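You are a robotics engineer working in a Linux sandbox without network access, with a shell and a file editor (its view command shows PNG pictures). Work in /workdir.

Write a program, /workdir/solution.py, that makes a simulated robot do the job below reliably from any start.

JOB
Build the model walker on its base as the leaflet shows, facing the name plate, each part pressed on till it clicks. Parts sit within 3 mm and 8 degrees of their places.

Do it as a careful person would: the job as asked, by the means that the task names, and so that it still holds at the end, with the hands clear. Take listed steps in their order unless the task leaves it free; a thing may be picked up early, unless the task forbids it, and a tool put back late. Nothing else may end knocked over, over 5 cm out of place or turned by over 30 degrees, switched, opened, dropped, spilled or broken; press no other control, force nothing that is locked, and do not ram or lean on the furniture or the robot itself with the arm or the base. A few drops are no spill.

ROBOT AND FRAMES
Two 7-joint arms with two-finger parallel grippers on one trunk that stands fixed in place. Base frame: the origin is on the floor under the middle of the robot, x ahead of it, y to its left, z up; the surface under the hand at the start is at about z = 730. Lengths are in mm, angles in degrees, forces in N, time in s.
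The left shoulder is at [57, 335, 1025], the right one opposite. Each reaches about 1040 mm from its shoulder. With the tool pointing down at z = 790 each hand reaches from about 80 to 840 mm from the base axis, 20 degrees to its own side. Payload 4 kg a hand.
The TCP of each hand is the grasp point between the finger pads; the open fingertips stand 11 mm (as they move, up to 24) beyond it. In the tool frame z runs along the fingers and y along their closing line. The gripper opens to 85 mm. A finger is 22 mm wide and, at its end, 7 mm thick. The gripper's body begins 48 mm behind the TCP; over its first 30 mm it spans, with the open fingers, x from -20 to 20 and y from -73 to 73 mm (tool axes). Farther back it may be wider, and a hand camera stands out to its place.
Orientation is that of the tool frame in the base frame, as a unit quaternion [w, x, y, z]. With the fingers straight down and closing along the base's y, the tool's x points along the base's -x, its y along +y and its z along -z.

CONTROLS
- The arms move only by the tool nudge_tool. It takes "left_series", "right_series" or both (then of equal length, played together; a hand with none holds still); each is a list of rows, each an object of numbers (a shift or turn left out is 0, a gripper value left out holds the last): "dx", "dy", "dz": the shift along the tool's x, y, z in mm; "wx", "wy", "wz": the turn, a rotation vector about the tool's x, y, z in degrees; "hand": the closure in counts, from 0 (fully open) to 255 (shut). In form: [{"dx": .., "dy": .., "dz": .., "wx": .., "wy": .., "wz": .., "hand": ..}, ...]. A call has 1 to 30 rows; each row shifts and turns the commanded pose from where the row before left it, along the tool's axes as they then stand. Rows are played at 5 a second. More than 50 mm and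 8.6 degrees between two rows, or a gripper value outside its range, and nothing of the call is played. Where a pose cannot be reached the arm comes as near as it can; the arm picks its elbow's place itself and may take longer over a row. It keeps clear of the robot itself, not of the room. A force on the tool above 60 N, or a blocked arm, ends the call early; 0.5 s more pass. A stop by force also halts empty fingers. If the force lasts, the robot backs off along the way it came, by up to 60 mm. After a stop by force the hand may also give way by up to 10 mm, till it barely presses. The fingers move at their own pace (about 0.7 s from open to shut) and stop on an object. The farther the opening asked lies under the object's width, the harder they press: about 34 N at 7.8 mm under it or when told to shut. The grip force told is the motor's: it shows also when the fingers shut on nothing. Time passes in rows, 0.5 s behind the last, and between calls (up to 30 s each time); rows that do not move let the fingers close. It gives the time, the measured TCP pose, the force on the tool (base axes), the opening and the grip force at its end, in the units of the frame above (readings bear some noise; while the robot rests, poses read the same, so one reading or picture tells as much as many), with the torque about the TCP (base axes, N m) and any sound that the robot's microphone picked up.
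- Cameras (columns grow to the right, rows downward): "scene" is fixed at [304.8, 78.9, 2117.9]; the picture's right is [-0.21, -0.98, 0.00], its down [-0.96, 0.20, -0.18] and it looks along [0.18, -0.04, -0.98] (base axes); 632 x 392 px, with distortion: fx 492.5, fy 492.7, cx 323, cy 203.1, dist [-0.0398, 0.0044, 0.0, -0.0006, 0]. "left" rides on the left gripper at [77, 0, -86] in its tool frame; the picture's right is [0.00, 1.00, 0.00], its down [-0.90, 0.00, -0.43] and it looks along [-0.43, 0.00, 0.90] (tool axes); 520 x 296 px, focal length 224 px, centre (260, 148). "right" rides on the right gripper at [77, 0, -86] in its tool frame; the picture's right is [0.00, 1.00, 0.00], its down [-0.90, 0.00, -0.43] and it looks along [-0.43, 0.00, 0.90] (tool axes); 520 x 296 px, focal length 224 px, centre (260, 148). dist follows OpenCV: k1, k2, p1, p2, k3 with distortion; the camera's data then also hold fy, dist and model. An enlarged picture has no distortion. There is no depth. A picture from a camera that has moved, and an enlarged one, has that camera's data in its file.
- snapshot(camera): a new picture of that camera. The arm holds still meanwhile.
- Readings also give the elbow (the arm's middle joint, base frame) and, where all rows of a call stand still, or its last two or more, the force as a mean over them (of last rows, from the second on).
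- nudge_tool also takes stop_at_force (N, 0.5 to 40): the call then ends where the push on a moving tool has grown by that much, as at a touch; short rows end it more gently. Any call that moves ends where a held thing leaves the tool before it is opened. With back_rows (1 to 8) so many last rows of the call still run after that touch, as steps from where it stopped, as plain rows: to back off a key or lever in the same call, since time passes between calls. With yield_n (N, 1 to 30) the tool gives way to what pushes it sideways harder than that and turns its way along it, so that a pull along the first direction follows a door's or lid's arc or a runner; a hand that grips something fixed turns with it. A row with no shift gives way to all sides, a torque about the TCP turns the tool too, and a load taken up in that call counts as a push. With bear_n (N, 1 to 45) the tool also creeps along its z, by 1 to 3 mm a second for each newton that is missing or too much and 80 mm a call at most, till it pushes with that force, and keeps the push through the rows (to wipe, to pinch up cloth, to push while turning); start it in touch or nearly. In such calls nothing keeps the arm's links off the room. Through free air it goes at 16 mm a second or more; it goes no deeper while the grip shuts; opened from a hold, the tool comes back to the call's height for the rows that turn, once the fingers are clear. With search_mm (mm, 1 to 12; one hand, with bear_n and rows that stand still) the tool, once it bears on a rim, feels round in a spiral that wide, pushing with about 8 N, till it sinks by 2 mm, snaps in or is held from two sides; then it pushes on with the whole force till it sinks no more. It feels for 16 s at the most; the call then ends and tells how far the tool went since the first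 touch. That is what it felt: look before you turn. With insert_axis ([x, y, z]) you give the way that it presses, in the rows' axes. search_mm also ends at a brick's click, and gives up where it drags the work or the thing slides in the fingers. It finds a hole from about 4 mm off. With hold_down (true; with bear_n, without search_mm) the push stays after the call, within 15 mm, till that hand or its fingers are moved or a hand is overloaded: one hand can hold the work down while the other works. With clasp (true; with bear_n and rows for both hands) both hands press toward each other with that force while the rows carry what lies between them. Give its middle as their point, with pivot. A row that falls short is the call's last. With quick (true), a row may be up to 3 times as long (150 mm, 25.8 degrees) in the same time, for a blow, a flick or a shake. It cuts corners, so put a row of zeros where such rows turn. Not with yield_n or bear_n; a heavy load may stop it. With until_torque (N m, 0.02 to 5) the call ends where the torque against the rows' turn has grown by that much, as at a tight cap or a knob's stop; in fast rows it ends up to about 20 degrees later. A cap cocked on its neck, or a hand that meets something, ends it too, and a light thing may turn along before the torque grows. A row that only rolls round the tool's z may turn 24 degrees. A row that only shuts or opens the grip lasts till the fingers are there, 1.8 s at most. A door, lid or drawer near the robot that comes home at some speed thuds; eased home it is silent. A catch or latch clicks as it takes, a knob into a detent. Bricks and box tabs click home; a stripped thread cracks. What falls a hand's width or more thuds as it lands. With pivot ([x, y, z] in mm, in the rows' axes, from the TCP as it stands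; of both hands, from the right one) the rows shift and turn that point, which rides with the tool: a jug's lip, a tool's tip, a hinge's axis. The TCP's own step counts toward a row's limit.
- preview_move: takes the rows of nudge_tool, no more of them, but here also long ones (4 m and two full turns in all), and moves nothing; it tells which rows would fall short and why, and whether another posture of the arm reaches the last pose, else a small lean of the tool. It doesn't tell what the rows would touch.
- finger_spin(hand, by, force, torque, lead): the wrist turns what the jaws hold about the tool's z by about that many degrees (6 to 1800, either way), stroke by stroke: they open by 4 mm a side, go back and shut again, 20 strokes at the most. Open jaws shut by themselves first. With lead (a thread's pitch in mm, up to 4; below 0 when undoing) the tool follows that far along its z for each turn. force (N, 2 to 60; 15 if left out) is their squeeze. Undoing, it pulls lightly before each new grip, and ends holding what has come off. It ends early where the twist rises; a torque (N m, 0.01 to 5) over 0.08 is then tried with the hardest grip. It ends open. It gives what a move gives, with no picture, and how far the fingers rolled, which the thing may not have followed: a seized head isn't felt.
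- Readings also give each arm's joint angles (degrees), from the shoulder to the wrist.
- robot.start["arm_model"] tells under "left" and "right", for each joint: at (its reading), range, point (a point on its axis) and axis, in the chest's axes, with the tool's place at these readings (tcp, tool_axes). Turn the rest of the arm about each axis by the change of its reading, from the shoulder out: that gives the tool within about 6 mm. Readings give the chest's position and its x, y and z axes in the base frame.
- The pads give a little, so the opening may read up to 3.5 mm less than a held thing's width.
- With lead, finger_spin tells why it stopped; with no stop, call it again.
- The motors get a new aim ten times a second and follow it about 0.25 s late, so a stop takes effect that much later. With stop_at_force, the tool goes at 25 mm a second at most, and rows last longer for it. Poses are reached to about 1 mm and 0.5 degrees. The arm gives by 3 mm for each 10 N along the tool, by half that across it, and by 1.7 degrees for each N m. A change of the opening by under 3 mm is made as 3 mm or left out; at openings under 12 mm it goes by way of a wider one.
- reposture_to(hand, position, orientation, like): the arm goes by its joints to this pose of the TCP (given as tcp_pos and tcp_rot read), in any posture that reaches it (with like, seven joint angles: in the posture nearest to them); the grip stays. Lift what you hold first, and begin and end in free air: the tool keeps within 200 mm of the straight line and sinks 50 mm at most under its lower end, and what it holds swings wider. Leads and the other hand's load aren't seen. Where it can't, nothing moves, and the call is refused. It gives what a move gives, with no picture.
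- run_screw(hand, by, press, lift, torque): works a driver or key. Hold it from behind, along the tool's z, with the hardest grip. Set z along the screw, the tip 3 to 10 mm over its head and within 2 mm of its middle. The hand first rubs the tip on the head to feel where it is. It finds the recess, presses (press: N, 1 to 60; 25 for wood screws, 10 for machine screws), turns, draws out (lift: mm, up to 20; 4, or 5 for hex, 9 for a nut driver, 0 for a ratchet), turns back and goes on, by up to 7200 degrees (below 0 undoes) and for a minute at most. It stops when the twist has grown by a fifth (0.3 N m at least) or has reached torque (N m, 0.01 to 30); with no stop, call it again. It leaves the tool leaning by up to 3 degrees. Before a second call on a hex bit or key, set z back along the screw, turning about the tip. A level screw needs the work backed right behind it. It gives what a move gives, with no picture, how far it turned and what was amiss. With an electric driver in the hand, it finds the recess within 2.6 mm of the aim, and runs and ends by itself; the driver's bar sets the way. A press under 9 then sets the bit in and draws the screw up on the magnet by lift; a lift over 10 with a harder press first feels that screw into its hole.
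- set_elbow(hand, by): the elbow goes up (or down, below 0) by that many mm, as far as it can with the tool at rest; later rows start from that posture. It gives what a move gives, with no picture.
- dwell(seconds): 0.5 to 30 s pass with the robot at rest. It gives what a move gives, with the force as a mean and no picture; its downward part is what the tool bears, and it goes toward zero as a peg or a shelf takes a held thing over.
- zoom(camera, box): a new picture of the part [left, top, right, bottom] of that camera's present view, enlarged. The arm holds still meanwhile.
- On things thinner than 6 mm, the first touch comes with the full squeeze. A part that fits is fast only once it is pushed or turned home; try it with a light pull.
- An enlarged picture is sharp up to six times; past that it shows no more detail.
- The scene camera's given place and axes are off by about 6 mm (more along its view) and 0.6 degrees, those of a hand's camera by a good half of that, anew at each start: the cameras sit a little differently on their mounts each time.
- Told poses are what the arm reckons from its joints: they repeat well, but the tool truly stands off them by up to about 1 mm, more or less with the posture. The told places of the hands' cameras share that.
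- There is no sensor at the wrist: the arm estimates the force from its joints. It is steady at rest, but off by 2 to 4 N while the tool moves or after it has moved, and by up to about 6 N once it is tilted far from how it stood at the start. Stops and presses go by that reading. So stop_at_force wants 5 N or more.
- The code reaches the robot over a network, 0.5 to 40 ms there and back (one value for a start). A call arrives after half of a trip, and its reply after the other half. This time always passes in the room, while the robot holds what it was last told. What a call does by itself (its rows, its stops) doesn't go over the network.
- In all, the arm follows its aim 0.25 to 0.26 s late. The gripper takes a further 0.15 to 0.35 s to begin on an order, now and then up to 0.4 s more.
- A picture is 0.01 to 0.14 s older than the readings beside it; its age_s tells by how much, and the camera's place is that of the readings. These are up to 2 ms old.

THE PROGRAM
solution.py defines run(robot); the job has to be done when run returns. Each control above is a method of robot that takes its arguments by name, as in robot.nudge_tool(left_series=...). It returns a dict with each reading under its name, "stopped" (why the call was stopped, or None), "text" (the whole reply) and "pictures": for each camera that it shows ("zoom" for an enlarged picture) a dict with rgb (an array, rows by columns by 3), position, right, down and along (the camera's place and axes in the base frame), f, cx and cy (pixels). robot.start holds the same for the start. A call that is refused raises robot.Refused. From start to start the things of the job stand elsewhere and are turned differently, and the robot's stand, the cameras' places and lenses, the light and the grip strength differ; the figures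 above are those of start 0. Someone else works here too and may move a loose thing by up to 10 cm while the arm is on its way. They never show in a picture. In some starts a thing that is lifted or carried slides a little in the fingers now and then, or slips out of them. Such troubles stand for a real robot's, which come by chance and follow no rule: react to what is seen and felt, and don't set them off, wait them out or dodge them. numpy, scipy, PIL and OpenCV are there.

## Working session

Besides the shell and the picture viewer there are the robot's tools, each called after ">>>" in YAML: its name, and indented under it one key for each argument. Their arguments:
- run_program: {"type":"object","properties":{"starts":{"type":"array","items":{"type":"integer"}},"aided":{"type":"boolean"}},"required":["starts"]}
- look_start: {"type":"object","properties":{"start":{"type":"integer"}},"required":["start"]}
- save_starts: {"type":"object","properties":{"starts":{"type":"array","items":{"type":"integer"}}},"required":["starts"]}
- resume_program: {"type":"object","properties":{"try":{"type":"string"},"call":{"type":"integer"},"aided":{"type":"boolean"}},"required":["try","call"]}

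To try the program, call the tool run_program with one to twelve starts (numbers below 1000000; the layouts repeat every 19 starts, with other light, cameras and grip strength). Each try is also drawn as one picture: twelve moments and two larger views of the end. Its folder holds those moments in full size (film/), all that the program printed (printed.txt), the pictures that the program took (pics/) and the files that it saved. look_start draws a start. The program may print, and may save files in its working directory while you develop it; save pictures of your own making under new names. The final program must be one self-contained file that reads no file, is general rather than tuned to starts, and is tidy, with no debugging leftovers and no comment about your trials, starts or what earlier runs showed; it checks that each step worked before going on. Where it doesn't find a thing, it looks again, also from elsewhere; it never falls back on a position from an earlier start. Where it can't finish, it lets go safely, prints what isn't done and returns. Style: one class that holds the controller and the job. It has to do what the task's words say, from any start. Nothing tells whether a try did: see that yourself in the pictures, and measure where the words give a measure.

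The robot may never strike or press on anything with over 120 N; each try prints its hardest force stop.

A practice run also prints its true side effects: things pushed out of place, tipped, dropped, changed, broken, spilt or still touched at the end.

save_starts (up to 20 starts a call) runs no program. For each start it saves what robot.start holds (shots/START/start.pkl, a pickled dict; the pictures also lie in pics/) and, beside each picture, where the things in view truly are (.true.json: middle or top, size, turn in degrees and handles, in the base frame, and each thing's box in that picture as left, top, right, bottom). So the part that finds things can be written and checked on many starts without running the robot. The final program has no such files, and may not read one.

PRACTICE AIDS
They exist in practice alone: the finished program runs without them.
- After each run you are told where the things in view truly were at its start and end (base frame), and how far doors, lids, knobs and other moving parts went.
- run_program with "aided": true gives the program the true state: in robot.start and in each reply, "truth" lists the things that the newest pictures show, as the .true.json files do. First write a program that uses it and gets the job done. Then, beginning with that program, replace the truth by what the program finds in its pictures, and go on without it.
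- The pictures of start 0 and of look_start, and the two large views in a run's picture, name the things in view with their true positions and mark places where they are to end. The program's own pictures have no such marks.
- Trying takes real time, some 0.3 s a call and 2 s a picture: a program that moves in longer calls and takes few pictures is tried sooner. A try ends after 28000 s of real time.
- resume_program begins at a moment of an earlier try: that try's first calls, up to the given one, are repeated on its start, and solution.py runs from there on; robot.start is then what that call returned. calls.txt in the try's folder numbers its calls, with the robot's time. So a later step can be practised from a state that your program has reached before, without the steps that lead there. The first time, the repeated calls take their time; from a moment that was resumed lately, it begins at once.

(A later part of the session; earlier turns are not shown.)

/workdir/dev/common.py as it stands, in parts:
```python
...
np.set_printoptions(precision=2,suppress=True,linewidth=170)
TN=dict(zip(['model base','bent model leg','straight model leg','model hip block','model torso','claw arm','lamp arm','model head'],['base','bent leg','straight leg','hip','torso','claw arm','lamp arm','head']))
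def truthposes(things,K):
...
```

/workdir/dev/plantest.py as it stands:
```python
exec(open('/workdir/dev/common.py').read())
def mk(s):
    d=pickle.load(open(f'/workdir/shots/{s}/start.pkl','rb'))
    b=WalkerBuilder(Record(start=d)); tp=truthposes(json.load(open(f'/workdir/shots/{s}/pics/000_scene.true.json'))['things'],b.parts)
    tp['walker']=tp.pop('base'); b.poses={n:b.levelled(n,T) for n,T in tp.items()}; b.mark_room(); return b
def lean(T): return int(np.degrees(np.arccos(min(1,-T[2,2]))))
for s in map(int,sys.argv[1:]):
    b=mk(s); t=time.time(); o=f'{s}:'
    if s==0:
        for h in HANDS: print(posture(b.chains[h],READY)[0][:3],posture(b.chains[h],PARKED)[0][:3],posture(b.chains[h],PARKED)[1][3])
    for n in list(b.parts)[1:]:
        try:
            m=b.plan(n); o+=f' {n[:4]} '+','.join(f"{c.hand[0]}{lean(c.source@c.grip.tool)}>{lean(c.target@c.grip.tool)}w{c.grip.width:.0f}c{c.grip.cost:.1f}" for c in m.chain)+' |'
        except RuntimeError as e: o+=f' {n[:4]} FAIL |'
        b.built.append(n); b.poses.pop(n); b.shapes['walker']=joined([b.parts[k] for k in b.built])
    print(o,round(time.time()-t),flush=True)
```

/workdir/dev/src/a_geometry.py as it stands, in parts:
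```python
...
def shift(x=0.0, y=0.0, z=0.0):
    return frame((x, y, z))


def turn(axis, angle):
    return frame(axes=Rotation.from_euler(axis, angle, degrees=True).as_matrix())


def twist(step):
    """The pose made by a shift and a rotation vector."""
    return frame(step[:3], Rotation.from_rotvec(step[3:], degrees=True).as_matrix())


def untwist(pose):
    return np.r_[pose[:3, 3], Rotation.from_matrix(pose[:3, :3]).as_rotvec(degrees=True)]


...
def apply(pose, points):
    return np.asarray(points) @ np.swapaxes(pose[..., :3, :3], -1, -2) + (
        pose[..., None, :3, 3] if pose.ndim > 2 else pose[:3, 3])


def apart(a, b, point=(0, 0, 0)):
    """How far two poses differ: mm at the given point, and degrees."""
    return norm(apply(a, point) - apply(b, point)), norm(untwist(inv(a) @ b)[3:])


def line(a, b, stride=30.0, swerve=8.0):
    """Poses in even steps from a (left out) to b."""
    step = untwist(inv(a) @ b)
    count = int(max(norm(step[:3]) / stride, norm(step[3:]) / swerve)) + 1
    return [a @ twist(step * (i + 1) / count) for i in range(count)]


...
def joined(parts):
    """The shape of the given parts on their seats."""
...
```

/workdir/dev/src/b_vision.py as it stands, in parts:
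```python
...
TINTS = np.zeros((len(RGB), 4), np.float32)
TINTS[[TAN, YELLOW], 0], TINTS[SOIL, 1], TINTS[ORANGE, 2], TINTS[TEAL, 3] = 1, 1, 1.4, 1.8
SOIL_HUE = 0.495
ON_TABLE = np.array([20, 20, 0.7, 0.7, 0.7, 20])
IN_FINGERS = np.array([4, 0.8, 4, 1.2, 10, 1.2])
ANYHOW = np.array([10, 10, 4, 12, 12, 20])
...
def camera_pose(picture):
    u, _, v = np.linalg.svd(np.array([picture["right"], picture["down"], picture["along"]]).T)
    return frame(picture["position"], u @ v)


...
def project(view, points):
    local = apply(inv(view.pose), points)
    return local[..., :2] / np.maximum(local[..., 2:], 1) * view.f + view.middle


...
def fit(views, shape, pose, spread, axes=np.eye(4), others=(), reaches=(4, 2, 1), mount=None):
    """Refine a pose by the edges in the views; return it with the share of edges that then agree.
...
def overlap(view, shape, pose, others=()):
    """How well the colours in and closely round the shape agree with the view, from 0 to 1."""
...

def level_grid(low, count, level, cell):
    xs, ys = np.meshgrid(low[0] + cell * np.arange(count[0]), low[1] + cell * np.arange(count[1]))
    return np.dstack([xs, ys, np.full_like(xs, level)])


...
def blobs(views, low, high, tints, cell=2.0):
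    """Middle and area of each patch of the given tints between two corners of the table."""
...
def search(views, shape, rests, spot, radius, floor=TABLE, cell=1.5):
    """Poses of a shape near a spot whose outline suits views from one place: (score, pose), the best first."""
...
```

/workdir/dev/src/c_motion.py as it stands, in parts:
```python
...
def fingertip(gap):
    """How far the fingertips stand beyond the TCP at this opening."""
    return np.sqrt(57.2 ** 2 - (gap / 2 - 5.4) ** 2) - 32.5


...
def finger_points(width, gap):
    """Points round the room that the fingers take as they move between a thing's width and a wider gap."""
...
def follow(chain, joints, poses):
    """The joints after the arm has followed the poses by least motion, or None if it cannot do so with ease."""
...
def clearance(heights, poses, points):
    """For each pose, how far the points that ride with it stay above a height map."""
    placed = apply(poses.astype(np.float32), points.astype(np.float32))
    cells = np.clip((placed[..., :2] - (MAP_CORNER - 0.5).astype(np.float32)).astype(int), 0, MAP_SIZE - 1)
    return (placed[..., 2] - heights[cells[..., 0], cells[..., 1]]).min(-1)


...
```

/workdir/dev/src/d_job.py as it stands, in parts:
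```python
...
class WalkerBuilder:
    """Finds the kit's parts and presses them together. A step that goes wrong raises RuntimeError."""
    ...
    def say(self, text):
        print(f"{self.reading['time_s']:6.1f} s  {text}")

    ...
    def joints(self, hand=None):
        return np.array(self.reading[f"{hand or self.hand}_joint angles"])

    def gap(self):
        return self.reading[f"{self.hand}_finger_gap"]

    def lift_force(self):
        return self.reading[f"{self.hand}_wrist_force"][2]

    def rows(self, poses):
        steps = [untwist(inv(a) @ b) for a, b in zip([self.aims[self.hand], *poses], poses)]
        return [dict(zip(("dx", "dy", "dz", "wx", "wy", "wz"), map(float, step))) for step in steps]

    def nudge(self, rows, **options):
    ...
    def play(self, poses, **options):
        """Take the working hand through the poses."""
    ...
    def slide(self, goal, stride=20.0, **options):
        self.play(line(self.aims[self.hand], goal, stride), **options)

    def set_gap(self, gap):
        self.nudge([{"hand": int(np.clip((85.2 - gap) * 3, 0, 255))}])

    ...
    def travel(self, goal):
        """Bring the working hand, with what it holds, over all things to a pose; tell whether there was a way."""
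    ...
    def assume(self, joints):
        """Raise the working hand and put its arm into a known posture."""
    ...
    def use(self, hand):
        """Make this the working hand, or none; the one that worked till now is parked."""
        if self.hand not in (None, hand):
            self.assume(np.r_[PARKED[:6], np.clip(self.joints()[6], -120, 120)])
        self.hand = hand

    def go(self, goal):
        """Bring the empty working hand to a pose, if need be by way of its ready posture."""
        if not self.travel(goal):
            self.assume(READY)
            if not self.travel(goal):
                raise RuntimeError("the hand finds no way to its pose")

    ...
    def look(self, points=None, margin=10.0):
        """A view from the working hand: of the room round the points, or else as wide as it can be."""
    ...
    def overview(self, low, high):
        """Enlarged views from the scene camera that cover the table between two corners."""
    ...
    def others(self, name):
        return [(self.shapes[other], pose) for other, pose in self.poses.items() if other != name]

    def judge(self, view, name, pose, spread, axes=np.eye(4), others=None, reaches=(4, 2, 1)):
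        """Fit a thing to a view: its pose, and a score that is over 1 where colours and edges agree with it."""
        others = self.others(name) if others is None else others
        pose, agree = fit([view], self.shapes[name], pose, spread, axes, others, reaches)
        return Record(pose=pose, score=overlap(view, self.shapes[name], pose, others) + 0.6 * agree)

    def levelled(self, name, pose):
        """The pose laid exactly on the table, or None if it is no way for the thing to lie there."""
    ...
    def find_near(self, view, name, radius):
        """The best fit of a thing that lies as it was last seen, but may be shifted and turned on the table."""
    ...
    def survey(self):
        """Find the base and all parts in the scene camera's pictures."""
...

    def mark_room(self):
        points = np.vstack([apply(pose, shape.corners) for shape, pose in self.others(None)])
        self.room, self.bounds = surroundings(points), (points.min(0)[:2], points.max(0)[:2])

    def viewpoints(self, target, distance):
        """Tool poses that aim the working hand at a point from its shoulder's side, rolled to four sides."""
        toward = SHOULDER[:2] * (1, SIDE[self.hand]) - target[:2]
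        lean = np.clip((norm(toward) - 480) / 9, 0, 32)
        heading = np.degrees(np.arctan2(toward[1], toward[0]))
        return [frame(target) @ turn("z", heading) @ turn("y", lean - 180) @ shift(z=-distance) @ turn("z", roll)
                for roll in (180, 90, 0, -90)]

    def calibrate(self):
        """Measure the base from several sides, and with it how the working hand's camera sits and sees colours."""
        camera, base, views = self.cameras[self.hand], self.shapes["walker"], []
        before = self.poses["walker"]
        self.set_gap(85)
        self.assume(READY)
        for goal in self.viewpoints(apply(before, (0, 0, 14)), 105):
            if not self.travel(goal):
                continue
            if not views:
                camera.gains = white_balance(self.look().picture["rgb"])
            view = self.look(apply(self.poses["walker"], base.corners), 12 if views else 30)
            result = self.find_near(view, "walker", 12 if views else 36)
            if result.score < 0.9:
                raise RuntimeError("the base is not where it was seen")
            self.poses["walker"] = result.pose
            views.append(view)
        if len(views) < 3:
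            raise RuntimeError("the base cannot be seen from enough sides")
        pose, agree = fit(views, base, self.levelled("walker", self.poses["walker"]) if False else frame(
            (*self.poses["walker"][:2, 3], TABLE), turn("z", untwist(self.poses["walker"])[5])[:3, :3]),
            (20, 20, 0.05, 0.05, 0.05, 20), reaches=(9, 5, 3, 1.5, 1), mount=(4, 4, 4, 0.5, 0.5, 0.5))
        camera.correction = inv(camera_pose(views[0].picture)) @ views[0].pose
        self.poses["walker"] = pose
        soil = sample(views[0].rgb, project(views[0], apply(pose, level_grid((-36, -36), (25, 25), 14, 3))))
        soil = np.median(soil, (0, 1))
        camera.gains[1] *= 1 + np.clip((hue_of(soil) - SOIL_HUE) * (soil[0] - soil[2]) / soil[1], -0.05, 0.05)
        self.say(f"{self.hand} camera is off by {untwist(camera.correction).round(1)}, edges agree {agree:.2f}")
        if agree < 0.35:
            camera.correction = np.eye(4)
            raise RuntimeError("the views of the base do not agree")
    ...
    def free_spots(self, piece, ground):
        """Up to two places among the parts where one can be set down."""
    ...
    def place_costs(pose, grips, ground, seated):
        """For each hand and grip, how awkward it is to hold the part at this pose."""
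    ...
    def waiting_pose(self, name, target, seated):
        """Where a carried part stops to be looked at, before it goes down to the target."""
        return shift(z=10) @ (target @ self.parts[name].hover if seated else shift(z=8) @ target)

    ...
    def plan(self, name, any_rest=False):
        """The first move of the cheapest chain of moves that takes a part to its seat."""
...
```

```bash
cd /workdir/dev; python3 - <<'E'
s=open('src/d_job.py').read()
a=s.index("        pose, agree = fit(views, base, self.levelled"); b=s.index("        camera.correction = inv(camera_pose")
s=s[:a]+'''        pose = shift(*self.poses["walker"][:2, 3], TABLE) @ turn("z", untwist(self.poses["walker"])[5])
        pose, agree = fit(views, base, pose, (20, 20, 0.05, 0.05, 0.05, 20), reaches=(9, 5, 3, 1.5, 1),
                          mount=(4, 4, 4, 0.5, 0.5, 0.5))
'''+s[b:]
s=s.replace('''        before = self.poses["walker"]
        self.set_gap(85)
''','''        self.set_gap(85)
''').replace('self.viewpoints(apply(before, (0, 0, 14)), 105)','self.viewpoints(apply(self.poses["walker"], (0, 0, 14)), 105)')
s=s.replace('''    def mark_room(self):''','''    def find_anywhere(self, views, name, low, high):
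        """The best fit of a thing that may lie any way up between two corners, on the table or on the base."""
        shape, found = self.shapes[name], []
        masked = [without(view, self.others(name)) for view in views]
        for spot, area in blobs(masked, low, high, (0, 1, 0, 0) if name == "walker" else (1, 0, 1, 1)):
            on_base = name != "walker" and norm(spot - self.poses["walker"][:2, 3]) < 70
            for floor in (TABLE, TABLE + 14)[:1 + on_base]:
                found += search(masked, shape, shape.rests, spot, 12 + np.sqrt(area) / 3, floor)
        results = [Record(score=0.0)]
        for _, guess in sorted(found, key=lambda item: -item[0])[:12]:
            spot = apply(guess, shape.centre)
            view = min(views, key=lambda view: abs(project(view, spot) / view.size - 0.5).max())
            results.append(self.judge(view, name, guess, ON_TABLE if guess[2] @ (*shape.centre, 1) < TABLE + 1 + max(
                rest[2] @ (*shape.centre, 1) for rest in shape.rests) else ANYHOW))
        return max(results, key=lambda result: result.score)

    def relocate(self, name, spot):
        """Find a thing that is no longer where it was: from the hand over that spot, else from the scene camera."""
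        self.say(f"looking for the {name}")
        if name != "walker":
            self.poses.pop(name, None)
        best = Record(score=0.0)
        for goal in self.viewpoints(np.r_[spot[:2], TABLE + 20], 150)[:3]:
            if self.travel(goal):
                self.robot.dwell(seconds=1)
                view = self.look(spot[:2] * (1, 1) @ np.eye(2, 3) + (0, 0, TABLE) + np.zeros((1, 3)), 130)
                result = self.find_anywhere([view], name, spot[:2] - 170, spot[:2] + 170)
                best = max(best, result, key=lambda result: result.score)
                if best.score > SURE:
                    break
        if best.score < LIKELY:
            hand = self.hand
            self.use(None)
            low, high = self.bounds[0] - 130, self.bounds[1] + 130
            best = max(best, self.find_anywhere(self.overview(low, high), name, low, high), key=lambda r: r.score)
            self.use(hand)
        if best.score < 0.7:
            raise RuntimeError(f"the {name} is nowhere to be seen")
        self.poses[name] = best.pose
        self.say(f"the {name} is at {apply(best.pose, self.shapes[name].centre).round()}, score {best.score:.2f}")

    def mark_room(self):''')
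open('src/d_job.py','w').write(s)
s=open('src/b_vision.py').read()
s=s.replace('''def level_grid(''','''def without(view, things):
    """The view with the tints of known things blanked, but for the base's soil."""
    mask = np.zeros(view.size[::-1], np.uint8)
    for shape, pose in things:
        for body in shape.bodies:
            if body.colour != SOIL and TINTS[body.colour].any():
                grown = body.middle + (body.corners - body.middle) * (1 + 2.5 / body.radius)
                outline = np.clip(project(view, apply(pose, grown)), -3000, 3000).astype(np.int32)
                cv2.fillConvexPoly(mask, cv2.convexHull(outline), 1)
    return Record(**{**vars(view), "tints": view.tints * (mask == 0)[..., None]})


def level_grid(''').replace("SOIL_HUE = 0.495\n","SOIL_HUE = 0.495\nLIKELY, SURE = 0.95, 1.15\n")
open('src/b_vision.py','w').write(s)
E
cat > src/e_exec.py <<'E'
    # ------------------------------------------------------------ handling

    def settle(self, goal, point, **options):
        """Go straight to a pose, then take out what the hand's friction has left of the way at a point of the tool."""
        self.slide(goal, **options)
        for _ in range(2):
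            miss = apply(goal, point) - apply(self.tool(), point)
            if norm(miss) > 0.8:
                self.play([shift(*np.clip(0.8 * miss, -2, 2)) @ self.aims[self.hand]])

    def fits(self, pose, tool, width, ground):
        """Whether the working hand has room and reach to hold a part so."""
        goal = pose @ tool
        return (clearance(ground.close, goal, finger_points(width, min(width + 8, 85))) > -0.5
                and clearance(ground.wide, goal, HAND_POINTS) > 0
                and follow(self.chains[self.hand], self.joints(), line(self.tool(), goal)) is not None)

    def fetch(self, name, move):
        """Take a part; tell whether it still lay as the move supposes."""
        piece, grip = self.parts[name], move.grip
        self.use(move.hand)
        if move.afresh:
            self.assume(READY)
        self.go(move.source @ grip.tool @ shift(z=-grip.standoff - 10))
        self.set_gap(grip.gap)
        for glance in range(5):
            before, radius = self.poses[name], 9 if glance else 24
            view = self.look(apply(before, piece.corners), radius)
            result = self.find_near(view, name, radius)
            self.say(f"sight {name} score {result.score:.2f} moved {np.round(apart(before, result.pose, piece.centre), 1)}")
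            if result.score < LIKELY:
                self.relocate(name, apply(before, piece.centre))
                return False
            level = self.levelled(name, result.pose)
            self.poses[name] = pose = result.pose if level is None else level
            distance, angle = apart(move.source, pose, piece.centre)
            if distance > 20 or angle > 15 or not self.fits(pose, grip.tool, grip.width, self.ground(name)):
                return False
            if glance and max(apart(before, pose, piece.centre)) < 1.8:
                break
            self.slide(pose @ grip.tool @ shift(z=6 - grip.standoff))
        else:
            return False
        self.settle(pose @ grip.tool, (0, 0, fingertip(grip.width)), stride=6, stop_at_force=9)
        off = untwist(inv(pose @ grip.tool) @ self.tool())
        self.set_gap(0)
        self.say(f"gripped with gap {self.gap()} of {grip.width}, off {off.round(1)}")
        if abs(self.gap() - grip.width) > 4:
            self.let_go(grip.gap, grip.standoff)
            raise RuntimeError(f"the fingers did not close on the {name}")
        self.held = Record(name=name, width=grip.width, standoff=grip.standoff,
                           tool=grip.tool @ twist(off * (1, 0, 1, 0, 1, 0)))
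        return True

    def let_go(self, gap, standoff):
        self.held = None
        self.set_gap(gap)
        self.slide(self.aims[self.hand] @ shift(z=-standoff), 15)

    def see_held(self, view):
        """Measure how the part now sits between the fingers."""
        held, piece = self.held, self.parts[self.held.name]
        guess = view.tool @ inv(held.tool)
        result = self.judge(view, held.name, guess, IN_FINGERS, view.tool)
        if result.score < SURE:
            pinch = view.tool @ shift(z=fingertip(held.width) - 8)
            guesses = [pinch @ shift(x, 0, z) @ turn("y", angle) @ inv(pinch) @ guess
                       for x in (-7, 0, 7) for z in (-7, 0, 7) for angle in range(-40, 41, 10)]
            guesses.sort(key=lambda pose: -overlap(view, piece, pose, self.others(held.name)))
            result = max([result] + [self.judge(view, held.name, pose, IN_FINGERS, view.tool) for pose in guesses[:4]],
                         key=lambda result: result.score)
        self.say(f"held score {result.score:.2f} changed {untwist(inv(held.tool) @ inv(result.pose) @ view.tool).round(1)}")
        if result.score < 0.8:
            raise RuntimeError(f"the {held.name} cannot be made out between the fingers")
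        self.poses[held.name], held.tool = result.pose, inv(result.pose) @ view.tool

    def held_pose(self):
        return self.tool() @ inv(self.held.tool)

    def see_joint(self):
        """Measure the held part and the walker in one picture, so that the camera's own error drops out."""
        piece, walker = self.parts[self.held.name], self.poses["walker"]
        under = [apply(walker @ self.parts[name].seat, self.parts[name].corners) for name in piece.parents]
        view = self.look(np.vstack([apply(self.held_pose(), piece.corners), *under]), 8)
        self.see_held(view)
        level = self.levelled("walker", walker)
        result = self.judge(view, "walker", walker if level is None else level, ON_TABLE)
        if result.score < SURE:
            result = max(result, self.find_near(view, "walker", 20), key=lambda result: result.score)
        self.say(f"walker score {result.score:.2f} changed {untwist(inv(walker) @ result.pose).round(1)}")
        if result.score < 0.85:
            raise RuntimeError("the walker is not where it was")
        self.poses["walker"] = result.pose
        return result.pose @ piece.seat

    def set_down(self, target):
        """Stand the held part on the table, from just over the target."""
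        held, piece = self.held, self.parts[self.held.name]
        self.see_held(self.look(apply(self.held_pose(), piece.corners), 14))
        if not self.fits(target, held.tool, held.width, self.ground(held.name)):
            raise RuntimeError(f"the {held.name} has shifted too far in the fingers")
        self.slide(shift(z=4) @ target @ held.tool, 8)
        self.settle(shift(z=-0.3) @ target @ held.tool, apply(inv(held.tool @ np.eye(4)), apply(inv(target), (*target[:2, 3], TABLE))), stride=2)
        self.poses[held.name] = target
        self.let_go(min(held.width + SLACK, 85), held.standoff)

    def put_aside(self):
        """Set the held part down on a free spot, whichever way up the grip allows."""
        held, piece = self.held, self.parts[self.held.name]
        ground, now = self.ground(held.name), self.held_pose()
        grip = Record(tool=held.tool, cost=0, fingers=finger_points(held.width, min(held.width + SLACK, 85)))
        places = [shift(*spot, TABLE) @ turn("z", yaw) @ rest for spot in self.free_spots(piece, ground)
                  for rest in piece.rests if abs(rest[2, :3]).max() > 0.94 for yaw in range(0, 360, 45)]
        costs = [self.place_costs(shift(z=1.5) @ place, [grip], ground, False)[HANDS.index(self.hand), 0]
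                 + apart(place, now)[1] / 90 - place[2, 2] for place in places]
        for i in np.argsort(costs)[:12]:
            if np.isfinite(costs[i]) and self.travel(shift(z=12) @ places[i] @ held.tool):
                self.nudge(self.rows(line(self.aims[self.hand], shift(z=-1) @ places[i] @ held.tool, 3)), stop_at_force=5)
                self.aims[self.hand] = self.tool()
                self.poses[held.name] = places[i]
                break
        else:
            spots = self.free_spots(piece, ground)
            if spots:
                self.travel(shift(*(spots[0] - apply(now, piece.centre)[:2])) @ self.tool())
            self.nudge(self.rows(line(self.aims[self.hand], shift(z=-240) @ self.aims[self.hand], 9)), stop_at_force=5)
            self.poses[held.name] = self.held_pose()
        self.let_go(min(held.width + SLACK, 85), held.standoff)

    def press(self, seat, feel):
        """Push the held part down over its peg; tell whether it clicked home."""
        held, piece = self.held, self.parts[self.held.name]
        clicks, bias = self.clicks, np.zeros(3)
        for height in piece.peg_height + np.array([3.2, 2.2, 1.2]):
            self.slide(shift(*bias) @ shift(z=height) @ seat @ held.tool)
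            miss = (seat - self.held_pose())[:3, 3] * (1, 1, 0)
            bias += 0.7 * np.clip(miss, -1.5, 1.5)
        resting = self.lift_force()
        self.say(f"press from miss {miss.round(1)} bias {bias.round(1)}")
        if feel:
            self.nudge([{}] * 3, bear_n=24, search_mm=4, insert_axis=(-self.tool()[2, :3]).tolist())
            self.aims[self.hand] = self.tool()
        for _ in range(22):
            height, push = (self.held_pose() - seat)[2, 3], self.lift_force() - resting
            print(f"    h {height:.1f} f {push:.1f} clicks {self.clicks - clicks} lat {(self.held_pose() - seat)[:2, 3].round(1)}")
            on_rim = push > 7 and height > piece.peg_height - 1.2
            if on_rim or push > 42 or height < -4 or self.clicks > clicks and height < 1:
                break
            self.play([shift(*bias * 0, ) @ shift(z=-2) @ self.aims[self.hand]])
        self.slide(shift(z=0.3) @ self.tool(), 5)
        return self.clicks > clicks

    def mount(self, name):
        """Press the held part onto the walker, from where it waits."""
        held, piece = self.held, self.parts[name]
        for attempt in range(3):
            seat = self.see_joint()
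            if not self.fits(seat, held.tool, held.width, self.ground(name)):
                raise RuntimeError(f"the {name} has shifted too far in the fingers")
            self.slide(seat @ piece.hover @ held.tool, 10)
            self.slide(shift(z=piece.peg_height + 4.5) @ seat @ held.tool, 5)
            clicked = self.press(self.see_joint(), feel=attempt > 0)
            distance, angle = apart(self.see_joint(), self.poses[name])
            self.say(f"the {name} is {distance:.1f} mm and {angle:.1f} degrees off its seat, clicked {clicked}")
            if clicked:
                self.poses.pop(name)
                self.built.append(name)
                self.shapes["walker"] = joined([self.parts[other] for other in self.built])
                self.let_go(min(held.width + 12, 85), held.standoff)
                return
            self.slide(shift(z=piece.peg_height + 6) @ seat @ held.tool, 4)
            self.slide(self.waiting_pose(name, seat, True) @ held.tool, 8)
        raise RuntimeError(f"the {name} does not go onto its peg")

    # ------------------------------------------------------------ the whole job

    def advance(self, name):
        """Make one move that brings a part nearer to its seat, or onto it."""
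        move = self.plan(name)
        self.say(f"{name}: " + ", ".join(
            f"{m.hand} {np.degrees(np.arccos(-(m.source @ m.grip.tool)[2, 2] * .9999)):.0f}>"
            f"{np.degrees(np.arccos(-(m.target @ m.grip.tool)[2, 2] * .9999)):.0f} w{m.grip.width}" for m in move.chain))
        if not self.fetch(name, move):
            return
        if not self.travel(self.waiting_pose(name, move.target, move.seated) @ self.held.tool):
            raise RuntimeError(f"there is no way to carry the {name}")
        if move.seated:
            self.mount(name)
        else:
            self.set_down(move.target)

    def recover(self, name):
        """After a mishap: free the hand and find the part again."""
        if self.held:
            self.put_aside()
        else:
            spot = self.tool()[:3, 3]
            self.poses.pop(name, None)
            self.set_gap(max(self.gap(), 30))
            self.slide(self.aims[self.hand] @ shift(z=-30), 15)
            self.relocate(name, spot)

    def prepare(self):
        """Clear the scene camera's view, find the kit and calibrate the hands' cameras on the base."""
        for hand in HANDS:
            self.hand = hand
            self.use(None)
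        missing = self.survey()
        if missing:
            raise RuntimeError(f"these were not found: {missing}")
        seen = self.poses["walker"][:2, 3]
        for hand in sorted(HANDS, key=lambda hand: SIDE[hand] * apply(self.poses["bent leg"], (0, 0, 30))[1]):
            self.use(hand)
            self.calibrate()
        error = shift(*(self.poses["walker"][:2, 3] - seen))
        scene = camera_pose(self.cameras["scene"].first)
        self.cameras["scene"].correction = inv(scene) @ error @ scene
        self.poses = {name: pose if name == "walker" else error @ pose for name, pose in self.poses.items()}
        self.mark_room()

    def build(self):
        self.prepare()
        for name in list(self.parts)[1:]:
            for _ in range(14):
                try:
                    if name not in self.poses:
                        self.relocate(name, self.poses["walker"][:3, 3])
                    self.advance(name)
                except RuntimeError as mishap:
                    self.say(mishap)
                    self.recover(name)
                if name in self.built:
                    break
            else:
                raise RuntimeError(f"the {name} could not be fitted")
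        self.use(None)
        self.say("the walker is built")


def run(robot):
    WalkerBuilder(robot).build()
E
cat > rec.py <<'E'


import pickle as _pickle, traceback as _tb, time as _time
class _Rec:
    def __init__(s,r): s.r=r; s.start=r.start; s.Refused=r.Refused; s.f=open('log.pkl','wb'); _pickle.dump(r.start,s.f)
    def __getattr__(s,n):
        def call(**k):
            try: o=getattr(s.r,n)(**k)
            except s.Refused as e:
                _pickle.dump((n,k,str(e)),s.f); s.f.flush(); raise
            _pickle.dump((n,k,o),s.f); s.f.flush(); return o
        return call
_run=run
def run(robot):
    try: _run(_Rec(robot))
    except Exception: print(_tb.format_exc())
E
cat > mk.sh <<'E'
#!/bin/sh
cd /workdir/dev; cat src/[a-z]_*.py > ../solution.py; [ "$1" = final ] || cat rec.py >> ../solution.py; python3 -m py_compile ../solution.py; rm -rf ../__pycache__; wc -l ../solution.py
E
chmod +x mk.sh; ./mk.sh; (timeout 550 python3 plantest.py 1 2 3 4 5 6 7 8 9 > /tmp/p1 2>&1 & timeout 550 python3 plantest.py 10 11 12 13 14 15 16 17 18 > /tmp/p2 2>&1; wait); cat /tmp/p1 /tmp/p2
```

```text
1371 ../solution.py
1: bent FAIL | stra l48>45w18c0.6 | hip l0>0w62c0.2 | tors r0>0w43c0.2 | claw l38>59w22c0.2,r0>0w22c0.6 | lamp l26>45w22c0.5 | head l0>0w26c0.2 | 16
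2: bent r33>59w18c0.7,l15>15w17c0.2 | stra l48>45w18c0.6 | hip l15>15w62c0.2 | tors l15>15w43c0.2 | claw l6>6w22c0.2,l38>59w22c0.2,l15>15w22c0.6 | lamp l26>45w22c0.5 | head l15>15w26c0.2 | 14
3: bent l48>45w18c0.8 | stra l33>59w18c0.5,l0>0w18c0.2 | hip l0>0w28c0.2 | tors l0>0w43c0.2 | claw l53>45w22c1.2 | lamp FAIL | head l0>0w26c0.2 | 18
4: bent l33>59w18c0.7,l0>0w18c0.2 | stra l33>59w18c2.7,l0>0w18c0.2 | hip r0>0w28c0.2 | tors r0>0w43c0.2 | claw l38>59w22c0.2,r0>0w22c0.6 | lamp l26>45w22c0.5 | head l0>0w26c0.2 | 13
5: bent r3>3w18c0.5,l48>45w18c0.8 | stra l3>3w18c0.4,l48>45w18c0.6 | hip l15>14w62c0.2 | tors r15>14w43c0.2 | claw r38>59w22c0.2,r15>14w22c0.6 | lamp r41>29w22c0.6 | head l15>14w26c0.2 | 14
6: bent r48>45w18c0.8 | stra FAIL | hip l0>0w28c0.2 | tors r15>15w43c0.2 | claw r38>59w22c0.2,l0>0w22c0.6 | lamp l11>59w22c0.3,l0>0w22c0.6 | head l15>15w26c0.2 | 16
7: bent r3>3w18c0.5,r48>45w18c0.8 | stra FAIL | hip l0>0w28c0.2 | tors r0>0w76c0.3 | claw r6>6w22c0.2,r53>45w22c1.2 | lamp r41>29w22c0.6 | head r0>0w26c0.2 | 16
8: bent r48>45w18c0.8 | stra l26>26w18c0.9,r48>45w18c0.6 | hip l0>0w28c0.2 | tors r15>15w76c0.3 | claw r6>6w22c0.2,r38>59w22c0.2,l0>0w22c0.6 | lamp l11>59w22c0.3,l0>0w22c0.6 | head l0>0w26c0.2 | 14
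9: bent l33>59w18c1.3,r0>0w18c0.2 | stra r33>59w18c0.5,l0>0w18c0.2 | hip l15>15w62c0.2 | tors r15>15w43c0.2 | claw l38>59w22c0.2,r0>0w22c0.5 | lamp l11>59w22c0.3 | head l15>15w28c1.2 | 11
10: bent r3>3w18c0.5,r63>29w18c0.6 | stra r48>45w18c0.6 | hip l15>15w28c0.3 | tors r29>29w43c0.2 | claw l38>59w22c0.2,l0>0w22c0.6 | lamp r41>29w22c0.6 | head l0>0w26c0.2 | 14
11: bent r33>59w18c0.7,r15>15w17c0.2 | stra l3>3w18c0.4,r33>59w18c0.5,r15>15w17c0.2 | hip l15>15w62c0.2 | tors r15>15w76c0.3 | claw r6>6w22c0.2,r38>59w22c0.2,l15>15w22c0.6 | lamp l11>59w22c0.3,l29>29w22c0.8 | head r14>15w26c0.2 | 14
12: bent l48>45w18c0.8 | stra l33>59w18c0.5 | hip l15>15w62c0.2 | tors r29>29w43c0.2 | claw l38>59w22c0.2,r29>29w22c0.6 | lamp l11>59w22c0.3 | head l15>15w26c0.2 | 12
13: bent l63>29w18c0.6 | stra l11>11w18c0.6,l33>59w18c0.5,l0>0w18c0.2 | hip l30>29w28c0.4 | tors r15>15w76c0.3 | claw r38>59w22c0.2,l0>0w22c0.6 | lamp l41>29w22c0.6 | head l0>0w26c0.2 | 14
14: bent FAIL | stra r33>59w18c0.5,l15>15w17c0.3 | hip l15>15w62c0.2 | tors l15>15w76c0.3 | claw l8>8w22c0.2,l38>59w22c0.2,r15>15w22c0.6 | lamp l11>59w22c0.3,r29>29w22c0.8 | head l15>15w26c0.2 | 15
15: bent l33>59w18c0.7,l15>15w17c0.2 | stra r33>59w18c0.5,l15>15w18c0.3 | hip l15>15w28c0.3 | tors r29>29w76c0.3 | claw r38>59w22c0.2,l15>15w22c0.7 | lamp l26>45w22c0.3,l15>15w22c0.6 | head l15>15w28c0.4 | 14
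16: bent l48>45w18c0.8 | stra r48>45w18c0.6 | hip r0>0w28c0.2 | tors r0>0w43c0.2 | claw l21>21w22c0.3,r38>59w22c0.2,r0>0w22c0.6 | lamp r18>18w22c0.6,r41>29w22c0.6 | head l0>0w26c0.2 | 15
17: bent l3>3w18c0.5,r48>45w18c0.8 | stra l33>59w18c0.5,r0>0w18c0.2 | hip r15>15w28c0.3 | tors r0>0w43c0.2 | claw l38>59w22c0.2,r14>15w22c0.6 | lamp r11>59w22c0.3 | head l15>15w28c0.4 | 14
18: bent r33>59w18c0.7,r15>15w17c0.2 | stra r33>59w18c0.5,l15>15w17c0.2 | hip r15>15w28c0.3 | tors r15>15w43c0.2 | claw r21>21w22c0.2,r38>59w22c0.2,r15>15w22c0.6 | lamp l11>59w22c0.3,r15>15w22c0.6 | head l15>15w26c0.2 | 12
```

```bash
cd /workdir/dev && cat mk.sh && wc -l src/* && cat src/a_geometry.py
```

```text
#!/bin/sh
cd /workdir/dev; cat src/[a-z]_*.py > ../solution.py; [ "$1" = final ] || cat rec.py >> ../solution.py; python3 -m py_compile ../solution.py; rm -rf ../__pycache__; wc -l ../solution.py
  268 src/a_geometry.py
  244 src/b_vision.py
  160 src/c_motion.py
  442 src/d_job.py
  241 src/e_exec.py
 1355 total
"""Build the model walker on its base: legs, hip, torso, arms and head, each pressed on till it clicks.

The parts are known by their shapes. They are found in the pictures by their outlines and then measured
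by fitting their edges. A planner picks hand and grip, and sets a part down in between where no single
grip suits both the way it lies and its seat. Poses are 4 x 4 matrices, in mm; angles are in degrees.
"""
from types import SimpleNamespace as Record

import cv2
import numpy as np
from numpy.linalg import inv, norm
from scipy.spatial import ConvexHull
from scipy.spatial.transform import Rotation

TABLE = 730.0
HANDS = ("left", "right")


# ---------------------------------------------------------------- poses

def unit(v):
    return v / (norm(v, axis=-1, keepdims=True) + 1e-12)


def dot(a, b):
    return (a * b).sum(-1)


def frame(place=(0, 0, 0), axes=np.eye(3)):
    pose = np.eye(4)
    pose[:3, :3], pose[:3, 3] = axes, place
    return pose


def shift(x=0.0, y=0.0, z=0.0):
    return frame((x, y, z))


def turn(axis, angle):
    return frame(axes=Rotation.from_euler(axis, angle, degrees=True).as_matrix())


def twist(step):
    """The pose made by a shift and a rotation vector."""
    return frame(step[:3], Rotation.from_rotvec(step[3:], degrees=True).as_matrix())


def untwist(pose):
    return np.r_[pose[:3, 3], Rotation.from_matrix(pose[:3, :3]).as_rotvec(degrees=True)]


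def swing(a, b):
    """The least rotation that takes direction a to direction b."""
    return frame(axes=Rotation.align_vectors([b], [a])[0].as_matrix())


def apply(pose, points):
    return np.asarray(points) @ np.swapaxes(pose[..., :3, :3], -1, -2) + (
        pose[..., None, :3, 3] if pose.ndim > 2 else pose[:3, 3])


def apart(a, b, point=(0, 0, 0)):
    """How far two poses differ: mm at the given point, and degrees."""
    return norm(apply(a, point) - apply(b, point)), norm(untwist(inv(a) @ b)[3:])


def line(a, b, stride=30.0, swerve=8.0):
    """Poses in even steps from a (left out) to b."""
    step = untwist(inv(a) @ b)
    count = int(max(norm(step[:3]) / stride, norm(step[3:]) / swerve)) + 1
    return [a @ twist(step * (i + 1) / count) for i in range(count)]


# ---------------------------------------------------------------- shapes

BACKGROUND, TAN, ORANGE, TEAL, DARK, SOIL, YELLOW, BLACK, HOLLOW, FINGER = range(10)
RGB = np.array([[82, 82, 82], [190, 158, 100], [190, 85, 36], [25, 110, 135], [55, 55, 55], [172, 128, 80],
                [160, 135, 30], [25, 25, 25], [70, 55, 30], [40, 40, 40]], float)


def solid(colour, rings, bevel=0.0):
    """A convex body whose corners lie on rings of equal length."""
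    count, size = np.shape(rings)[:2]
    corners = np.array(rings, float).reshape(-1, 3)
    faces = [[r * size + i, r * size + (i + 1) % size, (r + 1) * size + (i + 1) % size, (r + 1) * size + i]
             for r in range(count - 1) for i in range(size)]
    faces += [list(range(size)), list(range((count - 1) * size, count * size))]
    middle = corners.mean(0)
    centres = np.array([corners[f].mean(0) for f in faces])
    normals = unit(np.array([np.cross(corners[f[len(f) // 2]] - corners[f[0]],
                                      corners[f[-(len(f) // 4)]] - corners[f[len(f) // 4]]) for f in faces]))
    normals *= np.sign(dot(centres - middle, normals))[:, None]
    sides = {}
    for number, face in enumerate(faces):
        for ends in zip(face, face[1:] + face[:1]):
            sides.setdefault(tuple(sorted(ends)), []).append(number)
    return Record(colour=colour, corners=corners, faces=faces, normals=normals, offsets=dot(normals, centres),
                  edges=np.array([[*ends, *pair] for ends, pair in sides.items()]), bevel=bevel, trim=False,
                  middle=middle, radius=norm(corners - middle, axis=1).max())


def loft(colour, *levels, bevel=0.0):
    """A body through level rectangles, each given as z, middle x, middle y, width and depth."""
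    return solid(colour, [[[x + a * w / 2, y + b * d / 2, z] for a, b in ((-1, -1), (1, -1), (1, 1), (-1, 1))]
                          for z, x, y, w, d in levels], bevel)


def box(colour, xs, ys, zs, bevel=1.0):
    return loft(colour, *[(z, np.mean(xs), np.mean(ys), np.ptp(xs), np.ptp(ys)) for z in zs], bevel=bevel)


def drum(colour, axis, centre, *levels, sides=12):
    """A round body along axis 0, 1 or 2; each level is a place on that axis and a radius."""
    angles = np.arange(sides) * 2 * np.pi / sides
    return solid(colour, [np.roll(np.c_[centre[0] + r * np.cos(angles), centre[1] + r * np.sin(angles),
                                        np.full(sides, at)], axis + 1, 1) for at, r in levels])


def peg(x, y, z, width=8.0, height=9.0):
    return loft(DARK, (z, x, y, width, width), (z + height - 2, x, y, width, width),
                (z + height, x, y, width - 2.3, width - 2.3))


def trim(body):
    """Mark a body as ornament: it is seen, but bears nothing."""
    body.trim = True
    return body


def socket(x, width):
    return trim(box(HOLLOW, (x - width / 2, x + width / 2), (-width / 2, width / 2), (-0.03, 0.7), 0))


def skin_of(bodies, pitch=1.0):
    """Points all over the outside of the bodies, and their colours."""
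    points, colours = [], []
    for body in bodies:
        for face, normal in zip(body.faces, body.normals):
            ring = body.corners[face]
            first = unit(ring[1] - ring[0])
            axes = np.array([first, np.cross(normal, first)])
            flat = (ring - ring[0]) @ axes.T
            ticks = [np.linspace(low, high, int((high - low) / pitch) + 2)
                     for low, high in zip(flat.min(0), flat.max(0))]
            grid = ring[0] + np.stack(np.meshgrid(*ticks), -1).reshape(-1, 2) @ axes
            grid = grid[(grid @ body.normals.T - body.offsets).max(1) < 0.3]
            points.append(grid)
            colours.append(np.full(len(grid), body.colour))
    points, colours = np.vstack(points), np.concatenate(colours)
    outside = np.all([(points @ b.normals.T - b.offsets).max(1) > -0.02 - 0.3 * (colours == b.colour)
                      for b in bodies], 0)
    return points[outside], colours[outside]


def edges_of(bodies, pitch=1.7):
    """Samples along all edges: the axis of the rounding, its way, both faces' normals and its radius."""
    rows = []
    for body in bodies:
        for a, b, left, right in body.edges:
            start, span = body.corners[a], body.corners[b] - body.corners[a]
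            one, two = body.normals[left], body.normals[right]
            count = max(1, int((norm(span) - 2 * body.bevel) / pitch))
            core = start + np.outer(np.arange(1, count + 1) / (count + 1), span)
            core -= body.bevel * (one + two) / (1 + one @ two)
            rows.append(np.c_[core, np.tile(np.r_[unit(span), one, two, body.bevel], (count, 1))])
    return np.vstack(rows)


def rests_of(corners, centre):
    """The ways a shape lies stably on a level top at z = 0, with its centre over the origin."""
    found = []
    for up in -ConvexHull(corners).equations[:, :3]:
        pose = swing(up, (0, 0, 1)) @ frame(-centre)
        points = apply(pose, corners)
        low = points[:, 2].min()
        foot = cv2.convexHull(points[points[:, 2] < low + 0.4, :2].astype(np.float32))
        found.append((cv2.pointPolygonTest(foot, (0, 0), True), shift(z=-low) @ pose))
    rests = []
    for margin, pose in sorted(found, key=lambda item: -item[0]):
        if margin > 0.5 and all(pose[2, :3] @ other[2, :3] < 0.985 for other in rests):
            rests.append(pose)
    return rests


def part(bodies, seat=(0, 0, 0), parents=(), pinches=(), laid=(0, 0, 1), hover=(0, 0, 16), peg_height=9.0):
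    """A part of the kit, with its origin at the mouth of its socket and the walker's axes.

    seat: its origin on the finished walker; parents: the parts it is pressed onto; pinches: pairs of
    faces to hold it by, as axis, middle and width; laid: the side that is up when it is laid out;
    hover: where it waits, from its seat, before it is pressed on.
    """
    firm = [body for body in bodies if not body.trim]
    corners = np.vstack([body.corners for body in firm])
    centre = np.average([body.middle for body in firm], 0, [ConvexHull(body.corners).volume for body in firm])
    rests = sorted(rests_of(corners, centre), key=lambda rest: -rest[2, :3] @ laid)
    skin, colours = skin_of(bodies)
    return Record(bodies=bodies, corners=corners, centre=centre, rests=rests, skin=skin, colours=colours,
                  shell=skin_of(firm)[0], edges=edges_of(bodies), radius=norm(corners - centre, axis=1).max(),
                  seat=shift(*seat), parents=parents, pinches=pinches, hover=shift(*hover), peg_height=peg_height)


def leg(seat, knee, top, *extra):
    bodies = [box(TAN, (-11.9, 11.9), (-12, 19.2), (0, 13)),
              solid(DARK, [[[-w, y, 0], [w, y, 0], [w, y, h], [-w, y, h]]
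                           for w, y, h in ((11.9, -12, 13), (11.7, -22.8, 3.9))]),
              loft(TAN, (13, 0, 2.1, 13, 14), (38.1, 0, knee, 15.9, 19), bevel=0.2),
              loft(TAN, (38.1, 0, knee, 12.7, 14.1), (60.1, 0, top, 16, 17.6), bevel=0.2),
              box(DARK, (-8.5, 8.5), (top - 9, top + 9), (60.1, 70.2)), peg(0, top, 70.2),
              trim(drum(DARK, 0, (2, 16), (-7.6, 4.5), (7.6, 4.5))),
              trim(drum(DARK, 0, (knee, 38.2), (-8.7, 6), (8.7, 6))), socket(0, 10), *extra]
    return part(bodies, seat, ("base",), [("x", (0, top, 65), 17), ("y", (0, top, 65), 18)], laid=(1, 0, 0))


def arm(side, *tool):
    bodies = [box(ORANGE, (-7.05, 7.05), (-11, 11), (0, 14)),
              box(TAN, (side * 7.6, side * 20.8), (-8.1, 8.1), (-29, 11.8)),
              box(TAN, (side * 7.55, side * 26.55), (-28.1, 12.9), (-44.3, -28.3)),
              trim(drum(DARK, 0, (0, 3.8), (side * 19.6, 5.5), (side * 21.6, 5.5))),
              trim(drum(DARK, 0, (3, -36.4), (side * 25.1, 5.5), (side * 27.1, 5.5))), socket(0, 8), *tool]
    pinches = [("y", (0, 0, 7), 22), ("x", (side * 6.9, 0, 6), 27.9), ("x", (side * 17, -8, -36), 19)]
    return part(bodies, (side * 32, 0, 128), ("torso", "hip"), pinches, laid=(1, 0, 0),
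                hover=(side * 12, 0, 15), peg_height=7.0)


def kit():
    """The parts in the leaflet's order. The walker faces -y, where the base has its name plate."""
    return {
        "base": part([drum(BLACK, 2, (0, 0), (0, 62.3), (13, 58), sides=48),
                      drum(SOIL, 2, (0, 0), (12, 56), (14, 56), sides=48),
                      box(ORANGE, (-20.2, 20.2), (-62.9, -57.9), (1.8, 12), 0.5),
                      peg(-21, -12, 14, 7.8, 8.8), peg(21, 12, 14, 7.8, 8.8)]),
        "bent leg": leg((-21, -12, 14), -8.1, 11.9, box(ORANGE, (-7.1, 7.1), (-20.2, -16.1), (32.1, 45.1))),
        "straight leg": leg((21, 12, 14), -5, -12),
        "hip": part([box(TAN, (-31.1, 31.1), (-12, 12), (0, 16)), box(ORANGE, (-10, 10), (-15.6, -12), (1.2, 15.2)),
                     peg(0, 0, 16, 10), socket(-21, 10), socket(21, 10)],
                    (0, 0, 84), ("bent leg", "straight leg"), [("y", (0, -1.8, 8), 27.6), ("x", (0, 0, 8), 62.2)]),
        "torso": part([box(DARK, (-16.1, 16.1), (-12.7, 12.7), (0, 12.2)),
                       loft(TAN, (12.2, 0, 0, 38.9, 30.3), (20.6, 0, -1.6, 48.2, 35.3), (35.9, 0, -1.6, 48.2, 35.3),
                            (42, 0, 0.8, 42.7, 30.7), bevel=1),
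                       box(DARK, (-15, 15), (16, 23.8), (13.9, 38)), peg(0, 0, 42),
                       trim(box(ORANGE, (-20.1, 4.8), (-19.3, -18.3), (21.4, 34.5), 0)),
                       *[box(DARK, (side * 23, side * 38.1), (-8, 8), (18, 28)) for side in (-1, 1)],
                       *[peg(side * 32, 0, 28, 6, 7) for side in (-1, 1)], socket(0, 12)],
                      (0, 0, 100), ("hip", "bent leg", "straight leg"),
                      [("y", (0, 2.3, 28), 43.1), ("x", (0, 0, 23), 76.2)]),
        "claw arm": arm(-1, *[box(DARK, (x - 2, x + 2), (-42.2, -28.1), (-41.1, -31.4), 0.5) for x in (-23.7, -10.4)]),
        "lamp arm": arm(1, drum(DARK, 1, (-36.3, 17.05), (-36.8, 6.5), (-28.1, 6.1)),
                        trim(drum(YELLOW, 1, (-36.3, 17.05), (-37.1, 6.2), (-36.8, 6.2)))),
        "head": part([box(TAN, (-13, 13), (-13, 13), (0, 13.3)),
                      loft(TAN, (13.3, 0, 0, 26, 26), (21, 0, 1.9, 20.6, 18.7), bevel=1),
                      box(TEAL, (-10.5, 10.5), (-15, -13), (4.4, 11.4), 0.7), socket(0, 10)],
                     (0, 0, 142), ("torso", "claw arm", "lamp arm"), [("x", (0, 0, 7), 26), ("y", (0, -1, 8), 28)]),
    }


def joined(parts):
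    """The shape of the given parts on their seats."""
    bodies = []
    for piece in parts:
        place = piece.seat[:3, 3]
        bodies += [Record(**{**vars(body), "corners": body.corners + place, "middle": body.middle + place,
                             "offsets": body.offsets + body.normals @ place}) for body in piece.bodies]
    whole = {key: np.vstack([apply(piece.seat, getattr(piece, key)) for piece in parts])
             for key in ("corners", "skin", "shell")}
    return Record(bodies=bodies, edges=edges_of(bodies), centre=parts[-1].seat[:3, 3] * (0, 0, 1),
                  colours=np.concatenate([piece.colours for piece in parts]), rests=[np.eye(4)], **whole)
```

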